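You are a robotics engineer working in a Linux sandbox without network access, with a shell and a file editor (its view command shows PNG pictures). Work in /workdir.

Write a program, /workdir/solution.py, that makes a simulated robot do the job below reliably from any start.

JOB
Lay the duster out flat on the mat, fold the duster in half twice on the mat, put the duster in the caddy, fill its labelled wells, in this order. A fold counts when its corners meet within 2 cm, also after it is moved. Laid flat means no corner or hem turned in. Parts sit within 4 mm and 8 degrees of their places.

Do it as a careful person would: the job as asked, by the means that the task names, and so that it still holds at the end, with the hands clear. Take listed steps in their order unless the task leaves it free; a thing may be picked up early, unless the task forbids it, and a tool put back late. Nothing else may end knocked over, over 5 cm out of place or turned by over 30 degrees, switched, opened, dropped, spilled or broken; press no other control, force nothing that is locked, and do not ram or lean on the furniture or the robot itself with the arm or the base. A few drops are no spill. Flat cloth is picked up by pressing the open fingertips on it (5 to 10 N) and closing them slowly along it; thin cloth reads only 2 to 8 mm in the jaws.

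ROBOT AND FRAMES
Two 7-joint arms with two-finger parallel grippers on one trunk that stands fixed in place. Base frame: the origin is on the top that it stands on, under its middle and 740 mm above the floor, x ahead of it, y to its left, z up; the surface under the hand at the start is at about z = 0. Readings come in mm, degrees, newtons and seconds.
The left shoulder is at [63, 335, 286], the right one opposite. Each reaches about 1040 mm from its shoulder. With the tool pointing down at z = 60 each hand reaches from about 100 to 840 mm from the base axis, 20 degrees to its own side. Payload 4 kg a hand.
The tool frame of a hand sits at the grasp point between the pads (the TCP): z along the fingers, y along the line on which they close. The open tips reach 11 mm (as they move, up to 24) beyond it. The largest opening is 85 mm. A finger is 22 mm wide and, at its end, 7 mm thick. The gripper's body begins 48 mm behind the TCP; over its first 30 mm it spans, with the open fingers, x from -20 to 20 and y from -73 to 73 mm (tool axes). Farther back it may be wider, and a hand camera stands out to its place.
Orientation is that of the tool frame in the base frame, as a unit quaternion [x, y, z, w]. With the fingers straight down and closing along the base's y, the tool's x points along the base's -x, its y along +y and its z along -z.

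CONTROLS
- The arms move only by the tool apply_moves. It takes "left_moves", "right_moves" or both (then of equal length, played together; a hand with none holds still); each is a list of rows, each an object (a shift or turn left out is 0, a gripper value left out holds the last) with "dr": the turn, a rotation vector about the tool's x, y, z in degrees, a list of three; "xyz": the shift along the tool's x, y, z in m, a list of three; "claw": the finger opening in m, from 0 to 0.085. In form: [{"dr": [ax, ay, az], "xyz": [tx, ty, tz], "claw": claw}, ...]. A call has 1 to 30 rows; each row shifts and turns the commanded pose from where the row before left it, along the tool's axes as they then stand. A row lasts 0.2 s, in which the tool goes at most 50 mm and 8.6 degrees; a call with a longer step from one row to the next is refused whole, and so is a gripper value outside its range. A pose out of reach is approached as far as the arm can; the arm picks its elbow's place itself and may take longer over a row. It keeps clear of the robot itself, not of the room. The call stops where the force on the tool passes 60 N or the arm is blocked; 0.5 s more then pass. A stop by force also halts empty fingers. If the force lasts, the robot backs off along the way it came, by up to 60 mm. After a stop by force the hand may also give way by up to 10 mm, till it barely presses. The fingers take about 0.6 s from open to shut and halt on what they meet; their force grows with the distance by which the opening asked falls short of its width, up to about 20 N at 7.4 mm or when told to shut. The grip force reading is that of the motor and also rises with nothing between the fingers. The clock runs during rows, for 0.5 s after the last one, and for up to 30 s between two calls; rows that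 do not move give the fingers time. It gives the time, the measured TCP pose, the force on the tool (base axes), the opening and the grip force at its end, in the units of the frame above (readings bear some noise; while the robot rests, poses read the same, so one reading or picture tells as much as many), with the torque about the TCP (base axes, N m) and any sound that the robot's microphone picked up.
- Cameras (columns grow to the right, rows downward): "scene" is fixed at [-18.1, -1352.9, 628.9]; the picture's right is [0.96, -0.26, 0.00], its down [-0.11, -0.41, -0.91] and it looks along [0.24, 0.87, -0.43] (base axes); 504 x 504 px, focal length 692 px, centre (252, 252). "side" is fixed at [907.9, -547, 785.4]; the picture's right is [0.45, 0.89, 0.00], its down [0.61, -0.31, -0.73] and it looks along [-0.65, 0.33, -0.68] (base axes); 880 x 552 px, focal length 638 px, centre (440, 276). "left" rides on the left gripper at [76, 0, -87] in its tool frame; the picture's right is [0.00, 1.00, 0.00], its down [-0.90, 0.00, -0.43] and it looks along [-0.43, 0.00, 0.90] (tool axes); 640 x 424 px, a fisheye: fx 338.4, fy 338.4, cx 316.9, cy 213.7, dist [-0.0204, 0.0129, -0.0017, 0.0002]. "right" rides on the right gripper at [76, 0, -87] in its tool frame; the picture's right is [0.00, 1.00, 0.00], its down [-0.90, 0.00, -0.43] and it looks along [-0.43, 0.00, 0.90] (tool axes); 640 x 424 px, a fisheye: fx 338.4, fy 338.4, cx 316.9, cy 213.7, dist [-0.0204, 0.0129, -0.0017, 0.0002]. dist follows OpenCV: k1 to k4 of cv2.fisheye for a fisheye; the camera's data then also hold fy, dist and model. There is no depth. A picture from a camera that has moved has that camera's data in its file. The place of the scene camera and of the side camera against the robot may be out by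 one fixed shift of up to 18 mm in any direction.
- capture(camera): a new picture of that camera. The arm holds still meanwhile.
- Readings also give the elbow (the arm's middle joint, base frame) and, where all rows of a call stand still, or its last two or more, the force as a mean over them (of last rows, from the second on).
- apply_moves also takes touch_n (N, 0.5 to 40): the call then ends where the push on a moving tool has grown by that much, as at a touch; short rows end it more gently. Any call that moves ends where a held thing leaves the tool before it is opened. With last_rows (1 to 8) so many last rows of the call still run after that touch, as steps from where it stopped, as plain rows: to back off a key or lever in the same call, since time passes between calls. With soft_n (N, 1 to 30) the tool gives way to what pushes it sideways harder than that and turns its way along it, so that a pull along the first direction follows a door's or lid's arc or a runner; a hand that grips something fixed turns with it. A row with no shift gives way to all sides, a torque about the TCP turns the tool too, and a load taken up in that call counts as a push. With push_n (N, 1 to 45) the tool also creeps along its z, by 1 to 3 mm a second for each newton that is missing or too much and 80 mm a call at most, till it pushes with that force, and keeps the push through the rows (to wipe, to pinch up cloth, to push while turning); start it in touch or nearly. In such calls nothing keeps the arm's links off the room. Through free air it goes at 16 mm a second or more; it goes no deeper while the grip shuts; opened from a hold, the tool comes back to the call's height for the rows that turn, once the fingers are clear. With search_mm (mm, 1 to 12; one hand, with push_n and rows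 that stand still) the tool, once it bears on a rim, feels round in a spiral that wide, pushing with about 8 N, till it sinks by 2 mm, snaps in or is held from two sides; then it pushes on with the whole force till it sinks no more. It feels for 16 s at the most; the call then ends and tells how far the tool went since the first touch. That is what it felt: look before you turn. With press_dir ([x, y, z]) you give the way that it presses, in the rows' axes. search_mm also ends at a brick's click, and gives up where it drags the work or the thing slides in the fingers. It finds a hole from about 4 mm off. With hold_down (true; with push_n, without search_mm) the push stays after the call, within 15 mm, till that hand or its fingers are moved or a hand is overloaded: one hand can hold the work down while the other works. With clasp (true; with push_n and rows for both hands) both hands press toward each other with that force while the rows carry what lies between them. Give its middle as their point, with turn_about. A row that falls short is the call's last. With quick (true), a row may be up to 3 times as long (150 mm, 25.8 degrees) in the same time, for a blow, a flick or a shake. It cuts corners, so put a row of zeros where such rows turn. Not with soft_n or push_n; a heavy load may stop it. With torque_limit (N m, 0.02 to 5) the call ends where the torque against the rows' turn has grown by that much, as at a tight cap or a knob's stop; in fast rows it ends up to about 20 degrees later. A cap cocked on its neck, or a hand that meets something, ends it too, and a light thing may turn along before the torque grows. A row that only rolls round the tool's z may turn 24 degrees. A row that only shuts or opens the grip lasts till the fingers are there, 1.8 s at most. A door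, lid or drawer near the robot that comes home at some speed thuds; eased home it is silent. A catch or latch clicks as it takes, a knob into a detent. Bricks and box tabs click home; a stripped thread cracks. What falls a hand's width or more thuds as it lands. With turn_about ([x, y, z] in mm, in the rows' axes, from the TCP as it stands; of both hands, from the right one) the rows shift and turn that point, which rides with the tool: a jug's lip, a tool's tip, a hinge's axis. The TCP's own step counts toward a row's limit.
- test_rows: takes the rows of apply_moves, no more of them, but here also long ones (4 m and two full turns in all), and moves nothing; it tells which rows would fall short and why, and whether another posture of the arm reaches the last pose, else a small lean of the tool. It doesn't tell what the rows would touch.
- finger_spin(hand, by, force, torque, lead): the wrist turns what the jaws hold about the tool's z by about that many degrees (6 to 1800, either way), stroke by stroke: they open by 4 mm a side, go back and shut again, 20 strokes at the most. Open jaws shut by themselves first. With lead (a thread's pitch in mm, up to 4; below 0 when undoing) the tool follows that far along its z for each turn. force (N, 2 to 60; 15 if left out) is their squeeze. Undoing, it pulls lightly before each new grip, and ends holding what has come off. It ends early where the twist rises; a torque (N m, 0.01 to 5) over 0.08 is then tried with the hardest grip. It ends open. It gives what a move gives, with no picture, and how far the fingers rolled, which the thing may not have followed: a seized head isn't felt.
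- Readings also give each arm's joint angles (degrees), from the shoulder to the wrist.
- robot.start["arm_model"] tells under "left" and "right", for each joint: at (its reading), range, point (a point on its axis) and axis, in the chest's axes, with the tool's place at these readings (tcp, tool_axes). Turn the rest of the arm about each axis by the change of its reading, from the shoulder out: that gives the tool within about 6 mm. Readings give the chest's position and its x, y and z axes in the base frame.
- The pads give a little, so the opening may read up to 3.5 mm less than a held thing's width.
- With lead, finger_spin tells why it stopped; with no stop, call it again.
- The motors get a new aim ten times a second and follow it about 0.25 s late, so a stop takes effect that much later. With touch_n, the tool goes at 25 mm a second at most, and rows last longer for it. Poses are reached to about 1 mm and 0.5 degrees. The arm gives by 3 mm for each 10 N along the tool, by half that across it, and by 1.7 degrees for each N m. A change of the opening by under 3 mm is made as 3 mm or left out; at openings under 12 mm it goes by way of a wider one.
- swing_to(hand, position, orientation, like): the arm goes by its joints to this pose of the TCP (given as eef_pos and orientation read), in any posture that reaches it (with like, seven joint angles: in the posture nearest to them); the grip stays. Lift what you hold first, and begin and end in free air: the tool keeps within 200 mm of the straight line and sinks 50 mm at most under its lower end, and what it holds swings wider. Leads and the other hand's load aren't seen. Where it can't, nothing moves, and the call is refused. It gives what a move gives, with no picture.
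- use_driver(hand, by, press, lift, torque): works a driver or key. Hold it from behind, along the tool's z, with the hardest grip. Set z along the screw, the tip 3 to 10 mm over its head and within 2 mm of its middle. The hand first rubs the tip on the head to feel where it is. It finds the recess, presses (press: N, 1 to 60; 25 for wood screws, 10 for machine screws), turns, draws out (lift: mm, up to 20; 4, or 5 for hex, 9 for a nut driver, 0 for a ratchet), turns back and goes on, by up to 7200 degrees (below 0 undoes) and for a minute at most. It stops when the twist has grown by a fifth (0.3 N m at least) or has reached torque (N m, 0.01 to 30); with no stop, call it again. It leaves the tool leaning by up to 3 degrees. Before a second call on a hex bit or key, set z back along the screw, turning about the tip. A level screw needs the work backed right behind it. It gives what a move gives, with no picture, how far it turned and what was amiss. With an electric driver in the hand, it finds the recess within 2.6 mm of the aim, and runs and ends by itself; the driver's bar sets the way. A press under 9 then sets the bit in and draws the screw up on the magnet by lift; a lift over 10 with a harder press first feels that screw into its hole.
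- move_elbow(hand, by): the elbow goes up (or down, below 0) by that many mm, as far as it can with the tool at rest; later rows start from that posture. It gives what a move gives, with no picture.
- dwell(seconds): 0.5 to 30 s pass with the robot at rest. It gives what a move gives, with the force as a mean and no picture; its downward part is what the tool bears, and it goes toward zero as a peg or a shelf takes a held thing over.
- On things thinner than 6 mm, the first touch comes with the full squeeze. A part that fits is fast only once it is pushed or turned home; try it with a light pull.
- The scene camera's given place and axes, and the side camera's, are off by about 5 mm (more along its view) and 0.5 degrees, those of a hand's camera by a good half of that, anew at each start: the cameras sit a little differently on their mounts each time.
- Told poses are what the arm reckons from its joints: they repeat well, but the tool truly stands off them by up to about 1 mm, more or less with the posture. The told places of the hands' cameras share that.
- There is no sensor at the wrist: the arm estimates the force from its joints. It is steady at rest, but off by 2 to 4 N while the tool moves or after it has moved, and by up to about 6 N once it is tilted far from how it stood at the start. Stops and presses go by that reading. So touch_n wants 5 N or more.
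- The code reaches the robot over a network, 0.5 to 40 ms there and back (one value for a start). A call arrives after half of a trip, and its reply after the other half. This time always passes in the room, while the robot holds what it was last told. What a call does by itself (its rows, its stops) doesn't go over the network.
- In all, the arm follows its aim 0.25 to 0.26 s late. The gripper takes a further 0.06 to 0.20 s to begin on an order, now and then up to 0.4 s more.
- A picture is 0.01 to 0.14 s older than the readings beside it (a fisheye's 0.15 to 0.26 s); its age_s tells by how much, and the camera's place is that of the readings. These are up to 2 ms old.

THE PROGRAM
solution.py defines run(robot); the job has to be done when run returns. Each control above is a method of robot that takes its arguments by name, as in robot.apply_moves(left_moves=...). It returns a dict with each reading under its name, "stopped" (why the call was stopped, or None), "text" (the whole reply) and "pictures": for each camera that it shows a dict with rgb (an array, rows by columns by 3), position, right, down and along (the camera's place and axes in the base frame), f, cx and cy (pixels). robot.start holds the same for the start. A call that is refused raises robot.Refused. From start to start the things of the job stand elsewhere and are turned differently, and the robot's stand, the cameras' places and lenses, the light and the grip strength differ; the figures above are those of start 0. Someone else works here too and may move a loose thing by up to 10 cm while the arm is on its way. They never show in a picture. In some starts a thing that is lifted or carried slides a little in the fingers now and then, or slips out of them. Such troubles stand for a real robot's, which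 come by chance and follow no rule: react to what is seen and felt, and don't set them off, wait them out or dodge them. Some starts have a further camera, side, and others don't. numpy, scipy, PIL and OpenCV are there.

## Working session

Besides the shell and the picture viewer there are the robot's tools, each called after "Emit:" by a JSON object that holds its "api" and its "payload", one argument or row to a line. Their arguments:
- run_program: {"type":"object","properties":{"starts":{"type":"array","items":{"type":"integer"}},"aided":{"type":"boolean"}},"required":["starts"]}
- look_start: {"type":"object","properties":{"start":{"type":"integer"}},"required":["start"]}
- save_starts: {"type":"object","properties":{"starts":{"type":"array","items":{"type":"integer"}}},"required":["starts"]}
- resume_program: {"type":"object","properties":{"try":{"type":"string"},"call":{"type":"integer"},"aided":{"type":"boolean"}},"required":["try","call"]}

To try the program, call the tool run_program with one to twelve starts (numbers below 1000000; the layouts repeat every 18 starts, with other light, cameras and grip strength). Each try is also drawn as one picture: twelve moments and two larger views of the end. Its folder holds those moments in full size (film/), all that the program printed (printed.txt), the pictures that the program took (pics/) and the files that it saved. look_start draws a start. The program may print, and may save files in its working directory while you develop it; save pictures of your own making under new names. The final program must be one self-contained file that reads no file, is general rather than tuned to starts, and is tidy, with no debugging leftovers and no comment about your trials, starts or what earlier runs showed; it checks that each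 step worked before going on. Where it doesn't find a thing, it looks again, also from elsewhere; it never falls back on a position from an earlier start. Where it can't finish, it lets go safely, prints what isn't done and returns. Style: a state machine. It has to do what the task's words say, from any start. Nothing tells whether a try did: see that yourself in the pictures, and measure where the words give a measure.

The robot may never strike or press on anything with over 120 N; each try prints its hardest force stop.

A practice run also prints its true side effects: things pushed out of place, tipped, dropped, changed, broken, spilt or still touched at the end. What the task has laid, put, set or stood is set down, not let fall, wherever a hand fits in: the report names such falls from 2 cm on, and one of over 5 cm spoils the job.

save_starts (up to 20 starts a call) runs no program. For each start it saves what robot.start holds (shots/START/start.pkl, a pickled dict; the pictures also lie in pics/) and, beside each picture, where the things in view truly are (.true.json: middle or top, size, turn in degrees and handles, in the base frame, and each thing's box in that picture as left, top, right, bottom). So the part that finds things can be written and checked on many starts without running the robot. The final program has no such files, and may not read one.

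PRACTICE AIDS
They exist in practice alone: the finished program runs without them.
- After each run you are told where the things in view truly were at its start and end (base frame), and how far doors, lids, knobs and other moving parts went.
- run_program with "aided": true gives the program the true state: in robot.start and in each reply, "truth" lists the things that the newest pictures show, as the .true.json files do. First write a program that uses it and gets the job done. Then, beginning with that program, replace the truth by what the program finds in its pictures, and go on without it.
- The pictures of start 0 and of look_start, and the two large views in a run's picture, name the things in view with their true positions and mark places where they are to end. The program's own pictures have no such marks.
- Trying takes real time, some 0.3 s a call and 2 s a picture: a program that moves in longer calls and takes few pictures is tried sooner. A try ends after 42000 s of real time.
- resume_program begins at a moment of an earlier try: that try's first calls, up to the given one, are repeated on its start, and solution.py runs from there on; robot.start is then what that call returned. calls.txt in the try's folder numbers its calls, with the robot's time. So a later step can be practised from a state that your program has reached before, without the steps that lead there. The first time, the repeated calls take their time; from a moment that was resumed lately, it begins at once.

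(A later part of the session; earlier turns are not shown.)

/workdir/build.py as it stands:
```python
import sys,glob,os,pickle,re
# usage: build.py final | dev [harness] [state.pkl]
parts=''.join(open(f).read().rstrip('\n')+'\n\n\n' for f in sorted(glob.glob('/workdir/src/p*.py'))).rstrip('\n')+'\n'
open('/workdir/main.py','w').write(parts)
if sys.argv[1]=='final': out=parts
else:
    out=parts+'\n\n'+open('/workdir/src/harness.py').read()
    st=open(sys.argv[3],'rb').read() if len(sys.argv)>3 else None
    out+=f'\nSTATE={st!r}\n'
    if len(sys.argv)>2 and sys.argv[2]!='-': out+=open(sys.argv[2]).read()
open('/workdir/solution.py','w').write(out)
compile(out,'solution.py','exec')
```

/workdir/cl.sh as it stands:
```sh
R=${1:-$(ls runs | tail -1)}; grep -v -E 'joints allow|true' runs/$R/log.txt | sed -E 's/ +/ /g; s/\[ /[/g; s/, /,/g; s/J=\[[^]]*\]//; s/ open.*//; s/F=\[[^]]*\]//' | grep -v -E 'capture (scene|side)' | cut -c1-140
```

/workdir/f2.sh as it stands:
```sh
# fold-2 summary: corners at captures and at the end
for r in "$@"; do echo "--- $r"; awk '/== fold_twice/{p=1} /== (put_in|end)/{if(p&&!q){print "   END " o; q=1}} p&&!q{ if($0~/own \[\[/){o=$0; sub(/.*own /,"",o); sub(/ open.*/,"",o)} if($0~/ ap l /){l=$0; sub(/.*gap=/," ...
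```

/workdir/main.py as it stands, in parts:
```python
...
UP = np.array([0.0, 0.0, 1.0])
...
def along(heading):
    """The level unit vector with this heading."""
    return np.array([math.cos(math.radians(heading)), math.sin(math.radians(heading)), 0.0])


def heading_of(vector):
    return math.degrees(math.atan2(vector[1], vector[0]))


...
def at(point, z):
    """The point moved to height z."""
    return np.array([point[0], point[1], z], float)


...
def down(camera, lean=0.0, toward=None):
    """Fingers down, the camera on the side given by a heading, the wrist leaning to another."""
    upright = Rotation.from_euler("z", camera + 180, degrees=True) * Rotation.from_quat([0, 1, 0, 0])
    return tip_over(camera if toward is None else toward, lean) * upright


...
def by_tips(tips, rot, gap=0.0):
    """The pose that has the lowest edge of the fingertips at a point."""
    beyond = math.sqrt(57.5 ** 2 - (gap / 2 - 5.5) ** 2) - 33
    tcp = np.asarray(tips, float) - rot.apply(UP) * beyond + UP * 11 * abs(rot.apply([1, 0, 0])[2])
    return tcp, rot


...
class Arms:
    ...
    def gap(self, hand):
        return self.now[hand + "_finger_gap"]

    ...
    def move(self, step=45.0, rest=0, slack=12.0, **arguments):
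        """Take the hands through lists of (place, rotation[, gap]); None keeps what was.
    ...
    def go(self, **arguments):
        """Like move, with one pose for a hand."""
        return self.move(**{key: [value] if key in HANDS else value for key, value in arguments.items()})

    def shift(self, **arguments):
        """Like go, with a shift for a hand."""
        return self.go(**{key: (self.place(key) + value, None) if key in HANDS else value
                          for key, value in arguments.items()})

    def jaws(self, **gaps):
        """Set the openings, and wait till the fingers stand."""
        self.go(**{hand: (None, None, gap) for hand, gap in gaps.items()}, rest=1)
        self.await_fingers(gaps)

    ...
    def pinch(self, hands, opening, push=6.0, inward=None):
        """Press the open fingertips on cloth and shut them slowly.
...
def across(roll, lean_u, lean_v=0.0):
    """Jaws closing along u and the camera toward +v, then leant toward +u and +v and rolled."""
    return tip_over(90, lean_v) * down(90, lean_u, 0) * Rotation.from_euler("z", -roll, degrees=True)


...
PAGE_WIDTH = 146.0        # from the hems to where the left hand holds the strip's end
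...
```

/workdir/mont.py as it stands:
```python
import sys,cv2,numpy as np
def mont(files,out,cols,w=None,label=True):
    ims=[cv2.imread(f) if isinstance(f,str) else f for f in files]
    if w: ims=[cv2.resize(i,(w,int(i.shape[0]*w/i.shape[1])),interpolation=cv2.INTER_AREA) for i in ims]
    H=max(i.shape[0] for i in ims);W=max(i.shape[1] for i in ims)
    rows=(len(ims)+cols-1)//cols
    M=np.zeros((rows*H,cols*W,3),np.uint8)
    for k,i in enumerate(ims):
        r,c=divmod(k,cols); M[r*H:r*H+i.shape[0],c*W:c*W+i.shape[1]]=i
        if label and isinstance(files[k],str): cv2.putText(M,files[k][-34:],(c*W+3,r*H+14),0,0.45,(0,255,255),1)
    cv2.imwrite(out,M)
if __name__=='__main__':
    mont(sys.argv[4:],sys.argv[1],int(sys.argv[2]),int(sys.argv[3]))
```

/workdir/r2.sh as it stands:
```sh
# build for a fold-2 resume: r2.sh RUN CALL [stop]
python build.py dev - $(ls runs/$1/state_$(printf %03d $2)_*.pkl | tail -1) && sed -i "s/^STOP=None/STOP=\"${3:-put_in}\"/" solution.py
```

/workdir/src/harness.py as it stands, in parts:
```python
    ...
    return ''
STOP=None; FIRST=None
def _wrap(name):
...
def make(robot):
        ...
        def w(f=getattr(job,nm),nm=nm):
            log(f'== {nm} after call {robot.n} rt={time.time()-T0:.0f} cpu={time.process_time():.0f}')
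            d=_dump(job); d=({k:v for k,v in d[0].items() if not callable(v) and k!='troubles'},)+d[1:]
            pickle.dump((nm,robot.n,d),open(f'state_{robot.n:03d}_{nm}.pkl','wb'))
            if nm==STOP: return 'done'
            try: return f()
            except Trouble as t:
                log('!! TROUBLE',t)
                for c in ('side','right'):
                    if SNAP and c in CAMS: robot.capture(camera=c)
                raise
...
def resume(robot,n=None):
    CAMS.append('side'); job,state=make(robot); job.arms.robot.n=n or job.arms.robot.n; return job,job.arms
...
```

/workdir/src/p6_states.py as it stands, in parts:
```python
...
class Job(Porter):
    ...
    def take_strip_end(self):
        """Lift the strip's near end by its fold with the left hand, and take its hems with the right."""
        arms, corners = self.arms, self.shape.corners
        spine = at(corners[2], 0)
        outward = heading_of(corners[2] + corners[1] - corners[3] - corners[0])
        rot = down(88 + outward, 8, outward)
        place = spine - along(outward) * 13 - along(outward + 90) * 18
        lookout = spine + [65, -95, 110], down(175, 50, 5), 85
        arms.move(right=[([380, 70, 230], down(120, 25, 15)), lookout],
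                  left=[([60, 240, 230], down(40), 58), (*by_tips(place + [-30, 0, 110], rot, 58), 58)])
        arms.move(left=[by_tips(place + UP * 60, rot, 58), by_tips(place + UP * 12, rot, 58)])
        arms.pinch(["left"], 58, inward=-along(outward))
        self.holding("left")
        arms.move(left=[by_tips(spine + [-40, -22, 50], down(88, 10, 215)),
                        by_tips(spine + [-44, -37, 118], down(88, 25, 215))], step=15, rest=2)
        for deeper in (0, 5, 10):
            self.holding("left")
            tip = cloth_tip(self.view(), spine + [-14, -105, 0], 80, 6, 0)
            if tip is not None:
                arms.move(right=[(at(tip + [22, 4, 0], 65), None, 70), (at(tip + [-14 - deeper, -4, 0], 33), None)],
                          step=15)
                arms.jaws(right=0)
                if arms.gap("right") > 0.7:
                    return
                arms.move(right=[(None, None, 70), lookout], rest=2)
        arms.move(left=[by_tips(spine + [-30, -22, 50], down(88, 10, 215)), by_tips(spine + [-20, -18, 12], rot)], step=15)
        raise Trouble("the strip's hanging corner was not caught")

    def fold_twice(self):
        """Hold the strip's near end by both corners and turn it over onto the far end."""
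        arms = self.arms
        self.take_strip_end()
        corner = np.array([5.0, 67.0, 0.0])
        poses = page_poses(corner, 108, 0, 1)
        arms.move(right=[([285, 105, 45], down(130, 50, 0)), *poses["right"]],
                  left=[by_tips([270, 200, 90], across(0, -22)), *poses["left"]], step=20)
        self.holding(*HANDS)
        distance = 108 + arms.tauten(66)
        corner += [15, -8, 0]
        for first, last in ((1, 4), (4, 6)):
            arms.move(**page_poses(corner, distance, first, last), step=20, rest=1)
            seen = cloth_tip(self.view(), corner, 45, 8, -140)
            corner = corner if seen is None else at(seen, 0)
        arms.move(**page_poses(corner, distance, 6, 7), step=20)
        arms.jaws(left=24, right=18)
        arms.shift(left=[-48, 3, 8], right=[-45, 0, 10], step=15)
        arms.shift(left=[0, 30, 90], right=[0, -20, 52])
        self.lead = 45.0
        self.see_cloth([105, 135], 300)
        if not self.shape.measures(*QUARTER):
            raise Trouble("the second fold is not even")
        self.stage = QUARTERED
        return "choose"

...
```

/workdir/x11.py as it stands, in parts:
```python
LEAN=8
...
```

```bash
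cd /workdir && cat > x12.py <<'E'
def low(tips,rot,gap):
    """lower finger's lowest edge at the point"""
    y=rot.apply([0,1,0]); y=y if y[2]<0 else -y
    p=by_tips(tips,rot,gap); return p[0]-y*(gap/2+7),rot
LZ=75; G=56; LEAN=46; DEPTH=12
@guarded
def run(robot):
    job,arms=resume(robot); self=job
    cap=lambda: [arms.robot.capture(camera=c) for c in ('right',)]
    corners=self.shape.corners
    spine = at(corners[2], 0)
    outward = heading_of(corners[2] + corners[1] - corners[3] - corners[0])
    rot = down(88 + outward, 8, outward)
    place = spine - along(outward) * 19 - along(outward + 90) * 18
    R=across(0,LEAN)
    lookout=low(spine+[35,-95,50],R,G)
    arms.move(right=[([380, 70, 230], down(100, 25, 5)), (*lookout,G)],
              left=[([60, 240, 230], down(40), 58), (*by_tips(place + [-30, 0, 110], rot, 58), 58)])
    arms.move(left=[by_tips(place + UP * 60, rot, 58), by_tips(place + UP * 12, rot, 58)])
    arms.pinch(["left"], 58, inward=-along(outward))
    cap()
    arms.move(left=[by_tips(spine + [-30, -18, 40], across(0,-5,5)), by_tips(spine + [-22, -18, LZ], across(0,-20,12))], step=15, rest=2)
    cap()
    try: arms.robot.capture(camera='side')
    except Exception: pass
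    arms.move(right=[low(spine+[15,-75,5],R,G)],step=15,rest=1); cap()
    arms.move(right=[low(spine+[-10-DEPTH,-75,4],R,G)],step=10,rest=1); cap()
    arms.move(right=[low(spine+[-10-DEPTH,-105,4],R,G)],step=10,rest=1); cap()
    arms.move(right=[low(spine+[-10-DEPTH,-135,4],R,G)],step=10,rest=1); cap()
    arms.jaws(right=0); cap()
    try: arms.robot.capture(camera='side')
    except Exception: pass
E
python build.py dev x12.py $(ls runs/099_start11/state_100_*.pkl | tail -1); ls runs/099_start11/pics | grep side | head -2;  ls runs/099_start9/pics | grep side | head -2
```

```text
000_side.json
000_side.png
000_side.json
000_side.png
```

Emit:
{"api": "resume_program", "payload": {
  "try": "099_start11",
  "call": 100,
  "aided": true
}}

```text
start 11: the program ran to its end; ended at 212 s after 18 calls; force stops 0; side effects: duster is still touched; picture: runs/106_start11/film.png
truly, at the start (base frame, mm): duster middle [464.0, -454.0, 17.0], its own corners [[320.0, -486.0, 12.0], [483.0, -606.0, 5.0], [583.0, -480.0, 5.0], [428.0, -313.0, 5.0]], 35% lying open; mat top [110.0, -103.0, 2.0], turned 45.0 degrees; caddy top [461.0, -454.0, 4.0], turned 52.0 degrees; caddy middle [485.0, -423.0, 13.0], turned -38.0 degrees; tool oil dropper middle [174.0, -433.0, 54.0], turned -163.0 degrees; polish tin middle [370.0, -238.0, 23.0], turned 126.0 degrees; grease stick middle [277.0, -375.0, 40.0], turned 76.0 degrees; round brush middle [311.0, -289.0, 53.0], turned -53.0 degrees; deep twenty-four socket middle [584.0, -682.0, 33.0], turned -57.0 degrees; short thirty-two socket middle [524.0, -744.0, 19.0], turned 151.0 degrees; spark plug socket middle [641.0, -624.0, 32.0], turned -66.0 degrees; tall socket extension middle [638.0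, -740.0, 63.0], turned -75.0 degrees; deep eighteen socket middle [576.0, -797.0, 33.0], turned 165.0 degrees; deep twenty-seven socket middle [698.0, -679.0, 33.0], turned -60.0 degrees; drive adaptor middle [705.0, -565.0, 20.0], turned -58.0 degrees; short twenty-four socket middle [756.0, -619.0, 19.0], turned 175.0 degrees
truly, at the end (base frame, mm): duster middle [284.0, -75.0, 16.0], its own corners [[91.0, -13.0, 6.0], [347.0, -203.0, 3.0], [390.0, -194.0, 1.0], [102.0, -12.0, 3.0]], 45% lying open; mat top [110.0, -103.0, 2.0], turned 45.0 degrees; caddy top [461.0, -453.0, 4.0], turned 52.0 degrees; caddy middle [484.0, -422.0, 13.0], turned -38.0 degrees; tool oil dropper middle [578.0, -127.0, 54.0], turned 167.0 degrees; polish tin middle [729.0, -316.0, 23.0], turned 126.0 degrees; grease stick middle [628.0, -179.0, 40.0], turned 17.0 degrees; round brush middle [682.0, -231.0, 53.0], turned -55.0 degrees
```

```bash
cd /workdir && sh cl.sh 106_start11; python mont.py a.png 3 560 $(ls runs/106_start11/pics/*_right.png | tail -7) $(ls runs/106_start11/pics/*_side.png | tail -2)
```

```text
#101 t=196.8 ap l [225.9 205.1 129.1]  gap=58.2  
#101 t=196.8 ap r [296.1 129.5 88.2]  gap=56.3  
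 own [[-104,46,6],[256,44,2],[262,54,1],[-96,54,3]] D 366/366
#102 t=198.3 ap l [256.3 205.7 31.4]  gap=58.2  
#103 t=201.8 ap l [234.6 206.2 27. ]  gap=7.0  
 own [[-104,46,6],[257,51,3],[263,61,1],[-96,54,3]] D 367/367
#104 capture right own [[-104,46,6],[257,51,3],[263,61,1],[-96,54,3]] D 367/367
#105 t=204.8 ap l [236.6 209.2 92.9]  gap=6.1  
 own [[-77,50,6],[276,98,1],[281,105,1],[-70,59,3]] D 362/362
#106 capture right own [[-77,50,6],[276,98,1],[281,105,1],[-70,59,3]] D 362/362
#108 t=206.3 ap r [277.7 148.3 43.8]  gap=56.3  
 own [[-77,50,6],[274,105,2],[277,113,1],[-70,59,3]] D 360/360
#109 capture right own [[-77,50,6],[274,105,2],[277,113,1],[-70,59,3]] D 360/360
#110 t=207.9 ap r [239.7 148.5 43.6]  gap=56.3  
 own [[-77,50,6],[240,144,3],[239,154,3],[-70,59,3]] D 333/333
#111 capture right own [[-77,50,6],[240,144,3],[239,154,3],[-70,59,3]] D 333/333
#112 t=209.2 ap r [240.3 118.6 42.9]  gap=56.3  
 own [[-77,50,6],[243,122,1],[245,143,3],[-70,59,3]] D 335/335
#113 capture right own [[-77,50,6],[243,122,1],[245,143,3],[-70,59,3]] D 335/335
#114 t=210.8 ap r [240.1 89.2 42.6]  gap=56.3  
 own [[-77,50,6],[250,98,1],[255,139,1],[-70,59,3]] D 344/344
#115 capture right own [[-77,50,6],[250,98,1],[255,139,1],[-70,59,3]] D 344/344
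#116 t=212.1 ap r [240.1 89.3 42.5]  gap=2.6  
 own [[-77,50,6],[238,97,3],[262,134,1],[-70,59,3]] D 350/350
#117 capture right own [[-77,50,6],[238,97,3],[262,134,1],[-70,59,3]] D 350/350
```

View /workdir/a.png

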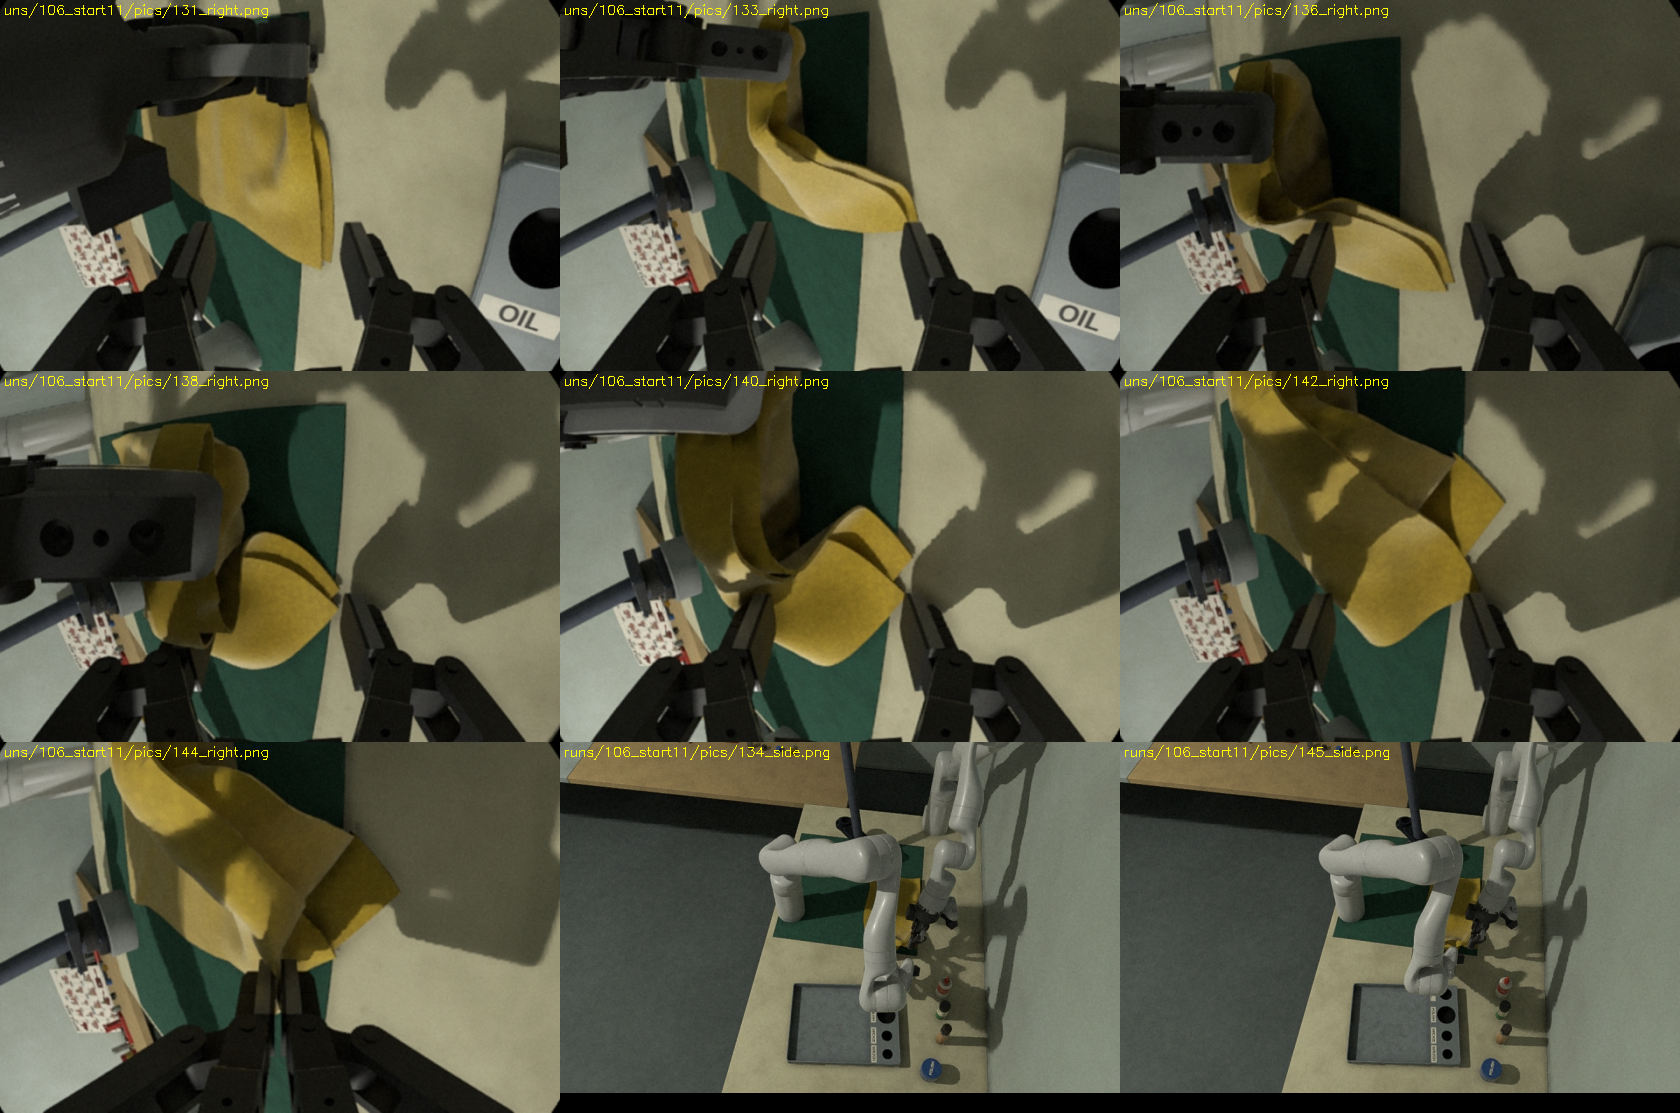

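```bash
cd /workdir && ls runs | tail -16 | tr '\n' ' '; sh f2.sh 099_start3 099_start8 099_start9 099_start10 099_start11 $(ls runs | grep -E '^10[0-3]')
```

```text
096_start7 097_start7 098_start1 099_start10 099_start11 099_start3 099_start4 099_start8 099_start9 100_start11 101_start11 102_start11 103_start9 104_start11 105_start11 106_start11 --- 099_start3
 [[-75,42,5],[270,112,6],[277,115,1],[-69,51,3]] D 359/359 L4.1 R85.3 [336.2 126.4 109.1]
 [[-4,62,4],[206,59,139],[209,58,141],[4,69,3]] D 213/253 L2.4 R2.7 [190.8 77.4 143. ]
 [[-4,62,4],[61,62,73],[62,59,77],[4,69,3]] D 65/98 L2.4 R2.4 [51.5 84.1 73.1]
 [[-21,61,5],[-26,66,5],[-21,69,7],[-16,70,3]] D 11/11 L85.3 R85.3 [104.1 78.8 196.6]
 END [[-21,61,5],[-26,66,5],[-21,69,7],[-16,70,3]] D 11/11
--- 099_start8
 [[-80,49,4],[247,129,3],[238,139,4],[-76,58,3]] D 337/337 L4.5 R85.1 [331.4 129.5 110.8]
 [[19,47,4],[199,62,158],[205,72,137],[23,56,3]] D 188/238 L4.5 R3.2 [192.6 82.2 143.8]
 [[18,48,4],[65,52,87],[82,57,71],[23,57,3]] D 64/95 L4.5 R2.9 [72.5 70.2 73.1]
 [[11,48,5],[8,45,6],[18,48,22],[16,57,3]] D 13/21 L85.1 R85.1 [101. 81.5 198.5]
 END [[11,48,5],[8,45,6],[18,48,22],[16,57,3]] D 13/21
--- 099_start9
 [[-71,44,5],[271,120,8],[277,124,1],[-64,52,3]] D 357/357 L2.8 R85.2 [336.2 131.5 109.5]
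 [[-3,57,5],[207,66,140],[201,76,137],[5,64,3]] D 210/250 L2.8 R3.6 [193.4 81.8 144.4]
 [[-3,57,5],[59,61,71],[59,73,69],[5,64,3]] D 64/91 L2.8 R3.6 [50.6 79.9 72.3]
 [[-9,57,5],[-4,61,7],[4,77,8],[1,63,3]] D 24/24 L85.2 R85.2 [103.5 82.3 198.7]
 END [[-9,57,5],[-4,61,7],[4,77,8],[1,63,3]] D 24/24
--- 099_start10
 [[-71,43,4],[277,112,4],[283,119,1],[-66,51,3]] D 362/362 L3.6 R85.3 [336.6 132.5 109.9]
 [[-3,66,4],[211,64,136],[210,63,146],[5,73,3]] D 214/256 L3.9 R2.3 [195. 81.9 143.8]
 [[-3,66,4],[62,68,71],[55,68,80],[4,74,3]] D 65/96 L3.6 R2.3 [51. 90.3 74.5]
 [[-5,66,5],[7,68,6],[-3,78,6],[2,73,3]] D 14/14 L85.3 R84.8 [105.5 81.5 198.9]
 END [[-5,66,5],[7,68,6],[-3,78,6],[2,73,3]] D 14/14
--- 099_start11
 [[-70,43,6],[282,88,31],[293,91,12],[-64,52,3]] D 366/366 L1.9 R85.1 [336.1 129.3 108.8]
 [[-16,66,6],[188,83,139],[198,72,141],[-8,74,3]] D 214/253 L1.9 R2.6 [191.6 77.6 143.3]
 [[-16,66,6],[36,98,68],[39,83,73],[-8,74,3]] D 61/88 L1.9 R2.6 [35.5 91.2 73.1]
 [[-18,67,5],[-7,96,6],[-2,86,10],[-9,74,3]] D 31/31 L85.1 R84.8 [101.7 78.3 197.8]
 END [[-18,67,5],[-7,96,6],[-2,86,10],[-9,74,3]] D 31/31
--- 100_start11
--- 101_start11
 [[-70,45,6],[283,92,27],[292,90,13],[-63,53,3]] D 365/365 L1.9 R85.1 [335.9 129.5 109.1]
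 tauten 33.7
 [[-16,69,6],[187,68,137],[197,53,143],[-7,76,3]] D 213/254 L1.9 R2.6 [191. 59.2 144. ]
 [[-16,69,6],[42,81,65],[43,63,73],[-7,76,3]] D 59/89 L1.9 R2.6 [40.3 71.8 72.6]
 [[-26,71,6],[-6,79,8],[-10,75,10],[-18,78,3]] D 22/22 L85.1 R85.1 [103. 79.8 197.6]
 END [[-26,71,6],[-6,79,8],[-10,75,10],[-18,78,3]] D 22/22
--- 102_start11
 [[-72,44,6],[278,87,35],[286,77,24],[-66,53,3]] D 360/360 L1.9 R85.1 [335.9 129.5 109.1]
 tauten 33.2
 [[-4,55,5],[177,74,147],[197,49,150],[1,64,3]] D 201/248 L1.9 R1.9 [190.6 59. 143.1]
 [[-4,55,5],[30,76,81],[37,48,88],[1,64,3]] D 42/94 L1.9 R1.9 [39.6 59. 82.2]
 [[-5,56,5],[-13,71,5],[1,43,3],[0,65,3]] D 32/32 L85.1 R85.1 [102.3 80.5 198.4]
!! TROUBLE the second fold is not even
 [[-5,56,5],[-13,71,5],[1,43,3],[0,65,3]] D 32/32 L85.1 R85.1 [377. 219.5 277.7]
 [[-5,56,5],[-13,71,5],[1,43,3],[0,65,3]] D 32/32 L85.1 R85.1 [217.7 3.5 368.9]
 [[-5,56,5],[-13,71,5],[1,43,3],[0,65,3]] D 32/32 L85.1 R85.1 [380.4 -17. 265.1]
 [[-5,56,5],[-13,71,5],[1,43,3],[0,65,3]] D 32/32 L85.1 R85.1 [276.1 -26.8 397.7]
 [[-5,56,5],[-13,71,5],[1,43,3],[0,65,3]] D 32/32 L85.1 R85.1 [91.8 78.8 256.8]
 [[-74,162,5],[-83,178,5],[-69,151,3],[-70,170,3]] D 31/31 L85.1 R85.1 [107.8 44. 398.5]
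!! TROUBLE a move was stopped: stopped in row 8 (left hand): the arm was blocked (upper arm on something outside); the commanded pose is now the measured one
!! TROUBLE a move was stopped: stopped in row 3 (left hand): the arm was blocked (upper arm on something outside); the commanded pose is now the measured one
!! TROUBLE a move was stopped: stopped in row 3 (left hand): the arm was blocked (upper arm on something outside); the commanded pose is now the measured one
!! TROUBLE a move was stopped: stopped in row 3 (left hand): the arm was blocked (upper arm on something outside); the commanded pose is now the measured one
!! TROUBLE a move was stopped: stopped in row 2 (left hand): the arm was blocked (upper arm on something outside); the commanded pose is now the measured one
!! TROUBLE a move was stopped: stopped in row 3 (left hand): the arm was blocked (upper arm on something outside); the commanded pose is now the measured one
 END [[211,-112,130],[168,76,71],[182,28,101],[167,-51,62]] D 193/202
--- 103_start9
 [[-72,44,5],[271,120,16],[284,115,1],[-64,53,3]] D 363/363 L2.4 R85.2 [336.3 131.5 108.3]
 tauten 46.0
 [[-11,62,4],[199,47,134],[296,168,1],[-3,69,3]] D 324/324 L2.4 R1.6 [193.3 49.4 144. ]
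!! TROUBLE a move fell short of its pose
!! TROUBLE a move fell short of its pose
!! TROUBLE a move fell short of its pose
!! TROUBLE a move fell short of its pose
!! TROUBLE a move fell short of its pose
!! TROUBLE a move fell short of its pose
 END [[-11,62,4],[93,67,10],[204,182,6],[-3,69,3]] D 246/246
```

```bash
cd /workdir && python - <<'E'
import re
s=open('src/p6_states.py').read()
s=s.replace("place = spine - along(outward) * 13 - along(outward + 90) * 18","place = spine - along(outward) * 20 - along(outward + 90) * 15")
s=s.replace("""                if arms.gap("right") > 0.7:
                    return
""","""                if arms.gap("right") > 1.8:
                    return
""")
open('src/p6_states.py','w').write(s)
s=open('src/harness.py').read()
s=s.replace("if nm==STOP: return 'done'","if nm==STOP or nm=='recover' and STOP and NOREC: return 'done'").replace("STOP=None; FIRST=None","STOP=None; FIRST=None; NOREC=True")
open('src/harness.py','w').write(s)
E
sh r2.sh 099_start11 100
```

```text
(no output)
```

Emit:
{"api": "resume_program", "payload": {
  "try": "099_start11",
  "call": 100,
  "aided": true
}}

```text
start 11: the program ran to its end; ended at 237 s after 24 calls; force stops 0; side effects: none; picture: runs/107_start11/film.png
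truly, at the start (base frame, mm): duster middle [464.0, -454.0, 17.0], its own corners [[320.0, -486.0, 12.0], [483.0, -606.0, 5.0], [583.0, -480.0, 5.0], [428.0, -313.0, 5.0]], 35% lying open; mat top [110.0, -103.0, 2.0], turned 45.0 degrees; caddy top [461.0, -454.0, 4.0], turned 52.0 degrees; caddy middle [485.0, -423.0, 13.0], turned -38.0 degrees; tool oil dropper middle [174.0, -433.0, 54.0], turned -163.0 degrees; polish tin middle [370.0, -238.0, 23.0], turned 126.0 degrees; grease stick middle [277.0, -375.0, 40.0], turned 76.0 degrees; round brush middle [311.0, -289.0, 53.0], turned -53.0 degrees; deep twenty-four socket middle [584.0, -682.0, 33.0], turned -57.0 degrees; short thirty-two socket middle [524.0, -744.0, 19.0], turned 151.0 degrees; spark plug socket middle [641.0, -624.0, 32.0], turned -66.0 degrees; tall socket extension middle [638.0, -740.0, 63.0], turned -75.0 degrees; deep eighteen socket middle [576.0, -797.0, 33.0], turned 165.0 degrees; deep twenty-seven socket middle [698.0, -679.0, 33.0], turned -60.0 degrees; drive adaptor middle [705.0, -565.0, 20.0], turned -58.0 degrees; short twenty-four socket middle [756.0, -619.0, 19.0], turned 175.0 degrees
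truly, at the end (base frame, mm): duster middle [273.0, -77.0, 9.0], its own corners [[157.0, -87.0, 4.0], [145.0, -64.0, 3.0], [151.0, -63.0, 8.0], [168.0, -86.0, 3.0]], 26% lying open; mat top [110.0, -103.0, 2.0], turned 45.0 degrees; caddy top [461.0, -453.0, 4.0], turned 52.0 degrees; caddy middle [484.0, -422.0, 13.0], turned -38.0 degrees; tool oil dropper middle [578.0, -127.0, 54.0], turned 167.0 degrees; polish tin middle [729.0, -316.0, 23.0], turned 126.0 degrees; grease stick middle [628.0, -179.0, 40.0], turned 17.0 degrees; round brush middle [682.0, -231.0, 53.0], turned -55.0 degrees
fold_twice: the second fold is not even
The job is done.
```

```bash
cd /workdir && sh r2.sh 099_start9 107
```

```text
(no output)
```

Emit:
{"api": "resume_program", "payload": {
  "try": "099_start9",
  "call": 107,
  "aided": true
}}

```text
start 9: the program ran to its end; ended at 273 s after 27 calls; force stops 0; side effects: none; picture: runs/108_start9/film.png
truly, at the start (base frame, mm): duster middle [409.0, -511.0, 17.0], its own corners [[263.0, -524.0, 12.0], [407.0, -664.0, 5.0], [523.0, -552.0, 5.0], [393.0, -367.0, 5.0]], 35% lying open; mat top [110.0, -103.0, 2.0], turned 45.0 degrees; caddy top [407.0, -510.0, 4.0], turned 45.0 degrees; caddy middle [434.0, -483.0, 13.0], turned -45.0 degrees; tool oil dropper middle [206.0, -420.0, 54.0], turned -105.0 degrees; polish tin middle [362.0, -257.0, 23.0], turned 96.0 degrees; grease stick middle [258.0, -356.0, 40.0], turned -135.0 degrees; round brush middle [316.0, -374.0, 53.0], turned -57.0 degrees; short thirty-two socket middle [524.0, -744.0, 19.0], turned 151.0 degrees; deep twenty-four socket middle [584.0, -682.0, 33.0], turned -57.0 degrees; spark plug socket middle [641.0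, -624.0, 32.0], turned -66.0 degrees; tall socket extension middle [638.0, -740.0, 63.0], turned -75.0 degrees; deep eighteen socket middle [576.0, -797.0, 33.0], turned 165.0 degrees; deep twenty-seven socket middle [698.0, -679.0, 33.0], turned -60.0 degrees; drive adaptor middle [705.0, -565.0, 20.0], turned -58.0 degrees; short twenty-four socket middle [756.0, -619.0, 19.0], turned 175.0 degrees
truly, at the end (base frame, mm): duster middle [269.0, -74.0, 8.0], its own corners [[151.0, -79.0, 5.0], [142.0, -77.0, 4.0], [154.0, -78.0, 12.0], [163.0, -80.0, 3.0]], 27% lying open; mat top [110.0, -103.0, 2.0], turned 45.0 degrees; caddy top [407.0, -510.0, 4.0], turned 44.0 degrees; caddy middle [434.0, -483.0, 13.0], turned -46.0 degrees; tool oil dropper middle [596.0, -142.0, 54.0], turned -149.0 degrees; polish tin middle [716.0, -329.0, 23.0], turned 96.0 degrees; grease stick middle [647.0, -195.0, 40.0], turned 135.0 degrees; round brush middle [698.0, -245.0, 53.0], turned -57.0 degrees
The job is done.
```

```bash
cd /workdir && sh f2.sh $(ls runs | tail -2)
```

```text
--- 107_start11
 [[-81,49,6],[250,127,2],[243,140,2],[-74,58,3]] D 340/340 L4.8 R85.1 [335.7 129.3 109. ]
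 tauten 3.4
 [[22,45,6],[210,63,151],[212,71,160],[29,53,3]] D 192/246 L4.8 R2.9 [194.4 89.4 144.4]
 [[22,45,6],[67,47,88],[64,52,97],[29,53,3]] D 45/101 L5.1 R2.9 [66.4 78.1 80.9]
 [[22,45,4],[-3,52,3],[1,57,8],[29,53,3]] D 32/32 L85.1 R85.1 [102.4 79.1 198.3]
!! TROUBLE the second fold is not even
 END [[22,45,4],[-3,52,3],[1,57,8],[29,53,3]] D 32/32
--- 108_start9
 [[-77,52,5],[257,132,4],[250,151,10],[-68,59,3]] D 343/343 L4.0 R85.2 [336.5 131.7 109.4]
 tauten 20.4
 [[16,49,5],[201,55,150],[206,64,133],[25,55,3]] D 190/235 L4.0 R4.0 [191.6 73. 144.1]
 [[15,49,4],[60,45,88],[74,52,76],[24,55,3]] D 59/96 L4.0 R4.0 [60.5 64. 81.5]
 [[12,46,5],[4,41,4],[13,49,12],[21,54,3]] D 21/21 L85.2 R84.8 [103.4 81.2 197.8]
 END [[12,46,5],[4,41,4],[13,49,12],[21,54,3]] D 21/21
```

```bash
cd /workdir && python mont.py a.png 3 560 runs/105_start11/pics/135_right.png runs/105_start11/pics/137_right.png $(ls runs/107_start11/pics/*_right.png | tail -4 | head -3) $(ls runs/108_start9/pics/*_right.png | tail -4 | head -3) $(ls runs/107_start11/pics/*_right.png | tail -1)
```

```text
(no output)
```

View /workdir/a.png

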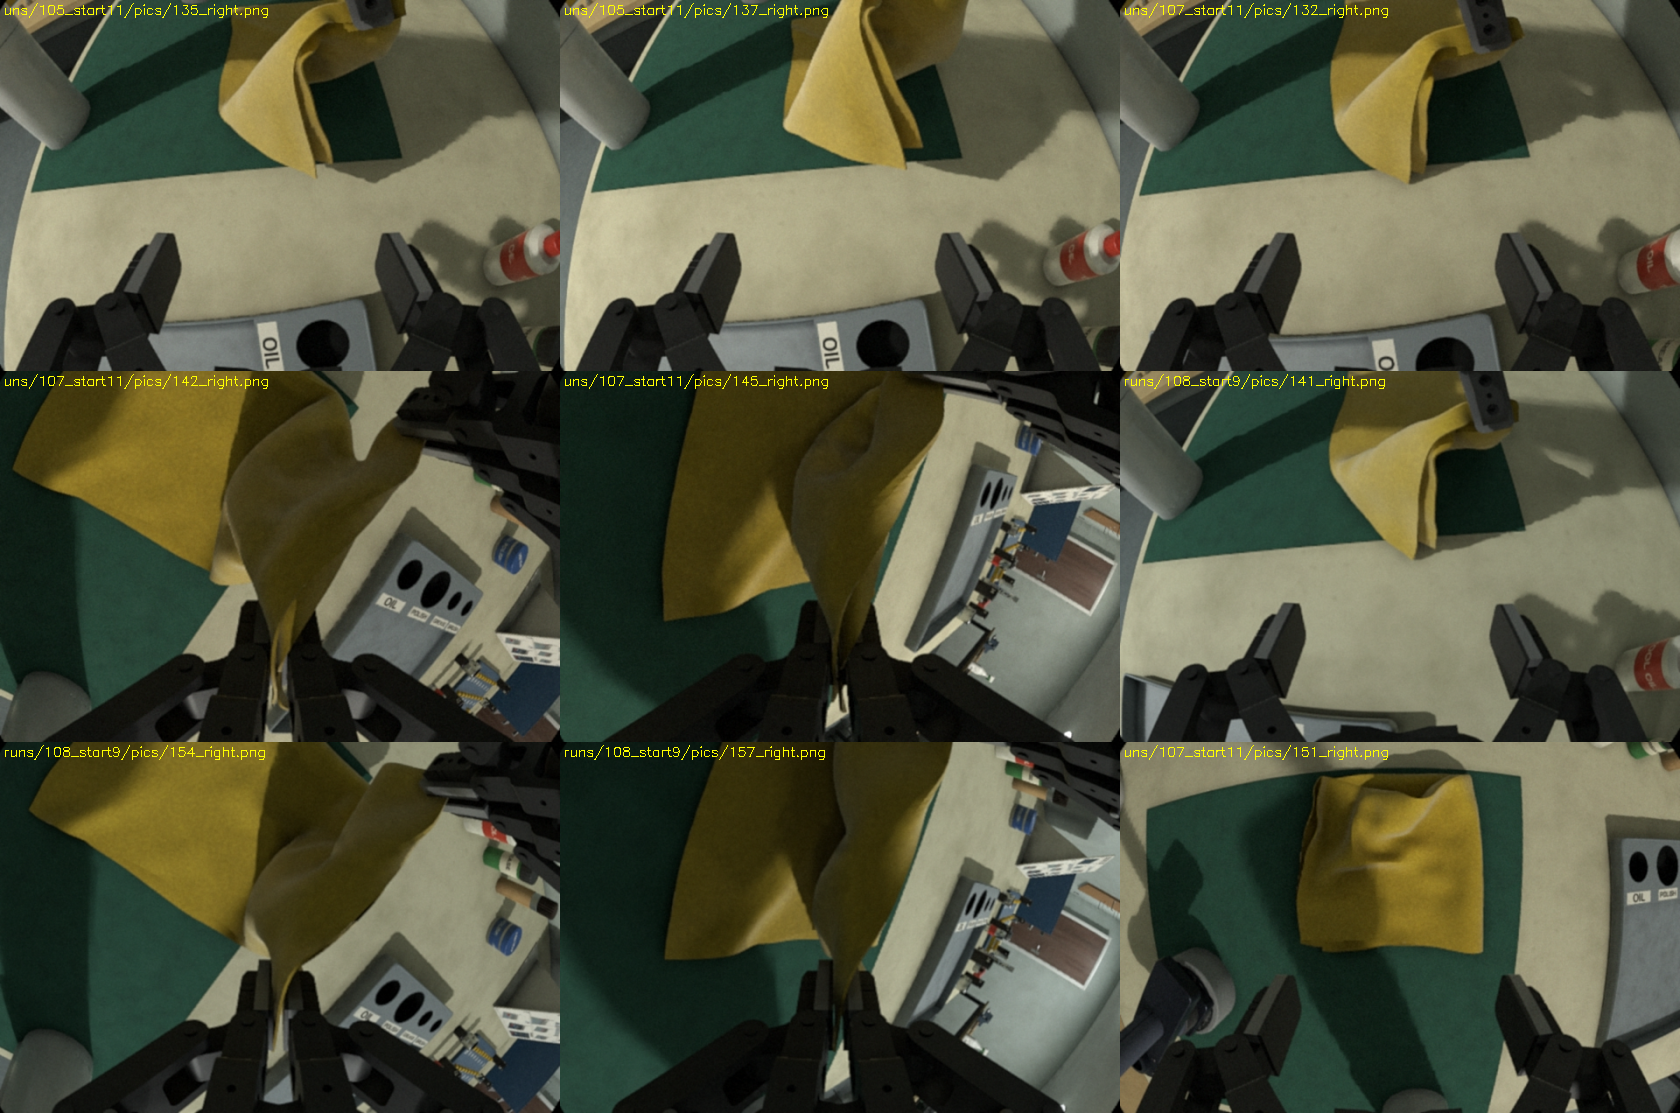

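```bash
cd /workdir && python - <<'E'
s=open('src/p6_states.py').read()
old=s[s.index('        arms.jaws(left=24, right=18)'):s.index('        self.lead = 45.0')]
new='''        arms.jaws(left=24)
        arms.move(left=[(arms.place("left") + shift, None) for shift in ([-48, 3, 8], [-48, 60, 110])], step=20)
        place, rot = by_tips(corner + [25, PAGE_WIDTH - distance, 13], across(0, 0))
        arms.go(right=(place, rot), step=10)
        arms.move(right=[(place + [-gap / 2, 0, 0], None, gap) for gap in (14, 26, 38, 50)], rest=2)
        arms.shift(right=UP * 70)
'''
s=s.replace(old,new)
open('src/p6_states.py','w').write(s)
E
sh r2.sh 099_start11 100
```

```text
(no output)
```

Emit:
{"api": "resume_program", "payload": {
  "try": "099_start11",
  "call": 100,
  "aided": true
}}

```text
start 11: the program ran to its end; ended at 245 s after 27 calls; force stops 0; side effects: none; picture: runs/109_start11/film.png
truly, at the start (base frame, mm): duster middle [464.0, -454.0, 17.0], its own corners [[320.0, -486.0, 12.0], [483.0, -606.0, 5.0], [583.0, -480.0, 5.0], [428.0, -313.0, 5.0]], 35% lying open; mat top [110.0, -103.0, 2.0], turned 45.0 degrees; caddy top [461.0, -454.0, 4.0], turned 52.0 degrees; caddy middle [485.0, -423.0, 13.0], turned -38.0 degrees; tool oil dropper middle [174.0, -433.0, 54.0], turned -163.0 degrees; polish tin middle [370.0, -238.0, 23.0], turned 126.0 degrees; grease stick middle [277.0, -375.0, 40.0], turned 76.0 degrees; round brush middle [311.0, -289.0, 53.0], turned -53.0 degrees; deep twenty-four socket middle [584.0, -682.0, 33.0], turned -57.0 degrees; short thirty-two socket middle [524.0, -744.0, 19.0], turned 151.0 degrees; spark plug socket middle [641.0, -624.0, 32.0], turned -66.0 degrees; tall socket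 extension middle [638.0, -740.0, 63.0], turned -75.0 degrees; deep eighteen socket middle [576.0, -797.0, 33.0], turned 165.0 degrees; deep twenty-seven socket middle [698.0, -679.0, 33.0], turned -60.0 degrees; drive adaptor middle [705.0, -565.0, 20.0], turned -58.0 degrees; short twenty-four socket middle [756.0, -619.0, 19.0], turned 175.0 degrees
truly, at the end (base frame, mm): duster middle [269.0, -77.0, 8.0], its own corners [[155.0, -69.0, 5.0], [144.0, -58.0, 8.0], [145.0, -62.0, 22.0], [166.0, -72.0, 3.0]], 27% lying open; mat top [110.0, -103.0, 2.0], turned 45.0 degrees; caddy top [461.0, -453.0, 4.0], turned 52.0 degrees; caddy middle [484.0, -422.0, 13.0], turned -38.0 degrees; tool oil dropper middle [578.0, -127.0, 54.0], turned 167.0 degrees; polish tin middle [729.0, -316.0, 23.0], turned 126.0 degrees; grease stick middle [628.0, -179.0, 40.0], turned 17.0 degrees; round brush middle [682.0, -231.0, 53.0], turned -55.0 degrees
The job is done.
```

```bash
cd /workdir && sh r2.sh 099_start9 107
```

```text
(no output)
```

Emit:
{"api": "resume_program", "payload": {
  "try": "099_start9",
  "call": 107,
  "aided": true
}}

```text
start 9: the program ran to its end; ended at 274 s after 29 calls; force stops 0; side effects: none; picture: runs/110_start9/film.png
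truly, at the start (base frame, mm): duster middle [409.0, -511.0, 17.0], its own corners [[263.0, -524.0, 12.0], [407.0, -664.0, 5.0], [523.0, -552.0, 5.0], [393.0, -367.0, 5.0]], 35% lying open; mat top [110.0, -103.0, 2.0], turned 45.0 degrees; caddy top [407.0, -510.0, 4.0], turned 45.0 degrees; caddy middle [434.0, -483.0, 13.0], turned -45.0 degrees; tool oil dropper middle [206.0, -420.0, 54.0], turned -105.0 degrees; polish tin middle [362.0, -257.0, 23.0], turned 96.0 degrees; grease stick middle [258.0, -356.0, 40.0], turned -135.0 degrees; round brush middle [316.0, -374.0, 53.0], turned -57.0 degrees; short thirty-two socket middle [524.0, -744.0, 19.0], turned 151.0 degrees; deep twenty-four socket middle [584.0, -682.0, 33.0], turned -57.0 degrees; spark plug socket middle [641.0, -624.0, 32.0], turned -66.0 degrees; tall socket extension middle [638.0, -740.0, 63.0], turned -75.0 degrees; deep eighteen socket middle [576.0, -797.0, 33.0], turned 165.0 degrees; deep twenty-seven socket middle [698.0, -679.0, 33.0], turned -60.0 degrees; drive adaptor middle [705.0, -565.0, 20.0], turned -58.0 degrees; short twenty-four socket middle [756.0, -619.0, 19.0], turned 175.0 degrees
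truly, at the end (base frame, mm): duster middle [264.0, -67.0, 8.0], its own corners [[151.0, -51.0, 4.0], [134.0, -57.0, 3.0], [188.0, -82.0, 12.0], [162.0, -57.0, 3.0]], 27% lying open; mat top [110.0, -103.0, 2.0], turned 45.0 degrees; caddy top [407.0, -510.0, 4.0], turned 44.0 degrees; caddy middle [434.0, -483.0, 13.0], turned -46.0 degrees; tool oil dropper middle [596.0, -142.0, 54.0], turned -149.0 degrees; polish tin middle [716.0, -329.0, 23.0], turned 96.0 degrees; grease stick middle [647.0, -195.0, 40.0], turned 135.0 degrees; round brush middle [698.0, -245.0, 53.0], turned -57.0 degrees
fold_twice: the second fold is not even
The job is done.
```

```bash
cd /workdir && sh f2.sh $(ls runs | tail -2); for r in $(ls runs | tail -2); do sh cl.sh $r | tail -22; done
```

```text
--- 109_start11
 [[-75,52,6],[255,125,2],[249,137,2],[-68,61,3]] D 338/338 L4.8 R85.1 [335.9 129.7 109.4]
 tauten 12.5
 [[19,52,5],[204,57,158],[210,64,151],[28,59,3]] D 191/241 L5.1 R3.2 [193.3 81.2 143.8]
 [[18,51,5],[56,50,95],[66,52,92],[28,59,3]] D 48/99 L5.1 R3.2 [64.2 75. 82.1]
 [[8,56,5],[-8,56,8],[-4,54,22],[18,62,3]] D 26/30 L85.1 R84.8 [102.2 79.3 197.9]
 END [[8,56,5],[-8,56,8],[-4,54,22],[18,62,3]] D 26/30
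--- 110_start9
 [[-76,51,5],[261,127,2],[240,158,3],[-69,59,3]] D 346/346 L4.0 R85.2 [336.5 131.7 109.4]
 tauten 26.8
 [[6,58,4],[205,52,149],[209,81,108],[16,64,3]] D 204/247 L4.0 R2.8 [193.7 67. 143.7]
 [[5,59,4],[52,51,88],[84,76,59],[15,64,3]] D 81/98 L4.0 R2.8 [50.1 68.1 81.9]
 [[-8,66,4],[-16,49,3],[40,70,12],[4,69,3]] D 60/60 L85.2 R85.2 [104.3 81.1 197.2]
!! TROUBLE the second fold is not even
 END [[-8,66,4],[-16,49,3],[40,70,12],[4,69,3]] D 60/60
#118 t=231.9 ap r [36.3 77.1 40.1]  gap=2.9  
 own [[17,52,6],[26,53,54],[36,54,50],[25,59,3]] D 19/51
#119 t=233.4 ap l [56.1 202.5 40.9]  gap=24.0  
 own [[16,52,6],[25,50,54],[35,51,50],[26,59,3]] D 19/52
#120 t=235.7 ap l [8.2 265.2 151. ]  gap=24.0  
 own [[16,52,6],[25,50,54],[35,51,50],[26,59,3]] D 19/52
#121 t=237.5 ap r [45.5 79.7 38.8]  gap=3.2  
 own [[6,57,8],[42,56,56],[47,57,45],[16,62,3]] D 40/60
#122 t=239.2 ap r [19.7 78.3 35.5]  gap=49.9  
 own [[8,56,5],[-6,54,13],[-4,53,24],[18,62,3]] D 25/31
#123 t=240.1 ap r [19.3 78.7 106. ]  gap=49.9  
 own [[8,56,5],[-8,56,8],[-4,54,22],[18,62,3]] D 26/30
#124 t=243.2 ap l [-71.4 269.5 300.6]  gap=85.1  
#124 t=243.2 ap r [102.2 79.3 197.9]  gap=84.8  
#125 capture right own [[8,56,5],[-8,56,8],[-4,54,22],[18,62,3]] D 26/30
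 cloth [[-6,52],[180,28],[195,217],[1,216]] sides [187.5 190.4 194. 163.8] area 0.26 blunt [10.6 14.9 14.2 15.6]
== put_in after call 125 rt=212 cpu=1
#126 t=244.2 ap l [-71.1 269.6 300.5]  gap=85.1  
#126 t=244.2 ap r [102. 79.3 197.8]  gap=84.8  
#127 t=244.9 ap l [-71.1 269.7 300.5]  gap=85.1  
#127 t=244.9 ap r [102. 79.3 197.8]  gap=84.8  
== end rt=213
#127 t=260.7 ap r [21.2 70.4 41.1]  gap=2.8  
 own [[3,59,4],[22,52,46],[54,74,21],[13,64,3]] D 54/56
#128 t=262.1 ap l [39.2 209.1 40.9]  gap=24.0  
 own [[2,59,4],[23,49,46],[54,74,21],[13,64,3]] D 55/57
#129 t=264.4 ap l [-8.8 268.3 151.6]  gap=24.0  
 own [[3,59,4],[23,49,46],[54,74,21],[13,64,3]] D 54/56
#130 t=266.2 ap r [29.3 72.7 38.3]  gap=2.8  
 own [[-7,66,10],[29,50,42],[40,74,9],[4,69,3]] D 48/51
#131 t=267.9 ap r [4.2 71.1 35.8]  gap=50.4  
 own [[-8,66,4],[-16,49,3],[40,70,12],[4,69,3]] D 60/60
#132 t=268.9 ap r [4.1 71.6 106.7]  gap=50.4  
#133 t=272.0 ap l [-71.3 269.6 299.9]  gap=85.2  
#133 t=272.0 ap r [104.3 81.1 197.2]  gap=85.2  
#134 capture right own [[-8,66,4],[-16,49,3],[40,70,12],[4,69,3]] D 60/60
 cloth [[-14,51],[158,29],[184,218],[-14,223]] sides [172.9 191.3 198.1 172.1] area 0.262 blunt [17.2 14.2 14.2 14.2]
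!! TROUBLE the second fold is not even
== recover after call 134 rt=243 cpu=1
#135 t=273.0 ap l [-71.3 269.7 299.8]  gap=85.2  
#135 t=273.0 ap r [104.1 81. 197. ]  gap=85.2  
#136 t=273.7 ap l [-71.3 269.7 299.8]  gap=85.2  
#136 t=273.7 ap r [104. 81.1 197.1]  gap=85.2  
== end rt=244
```

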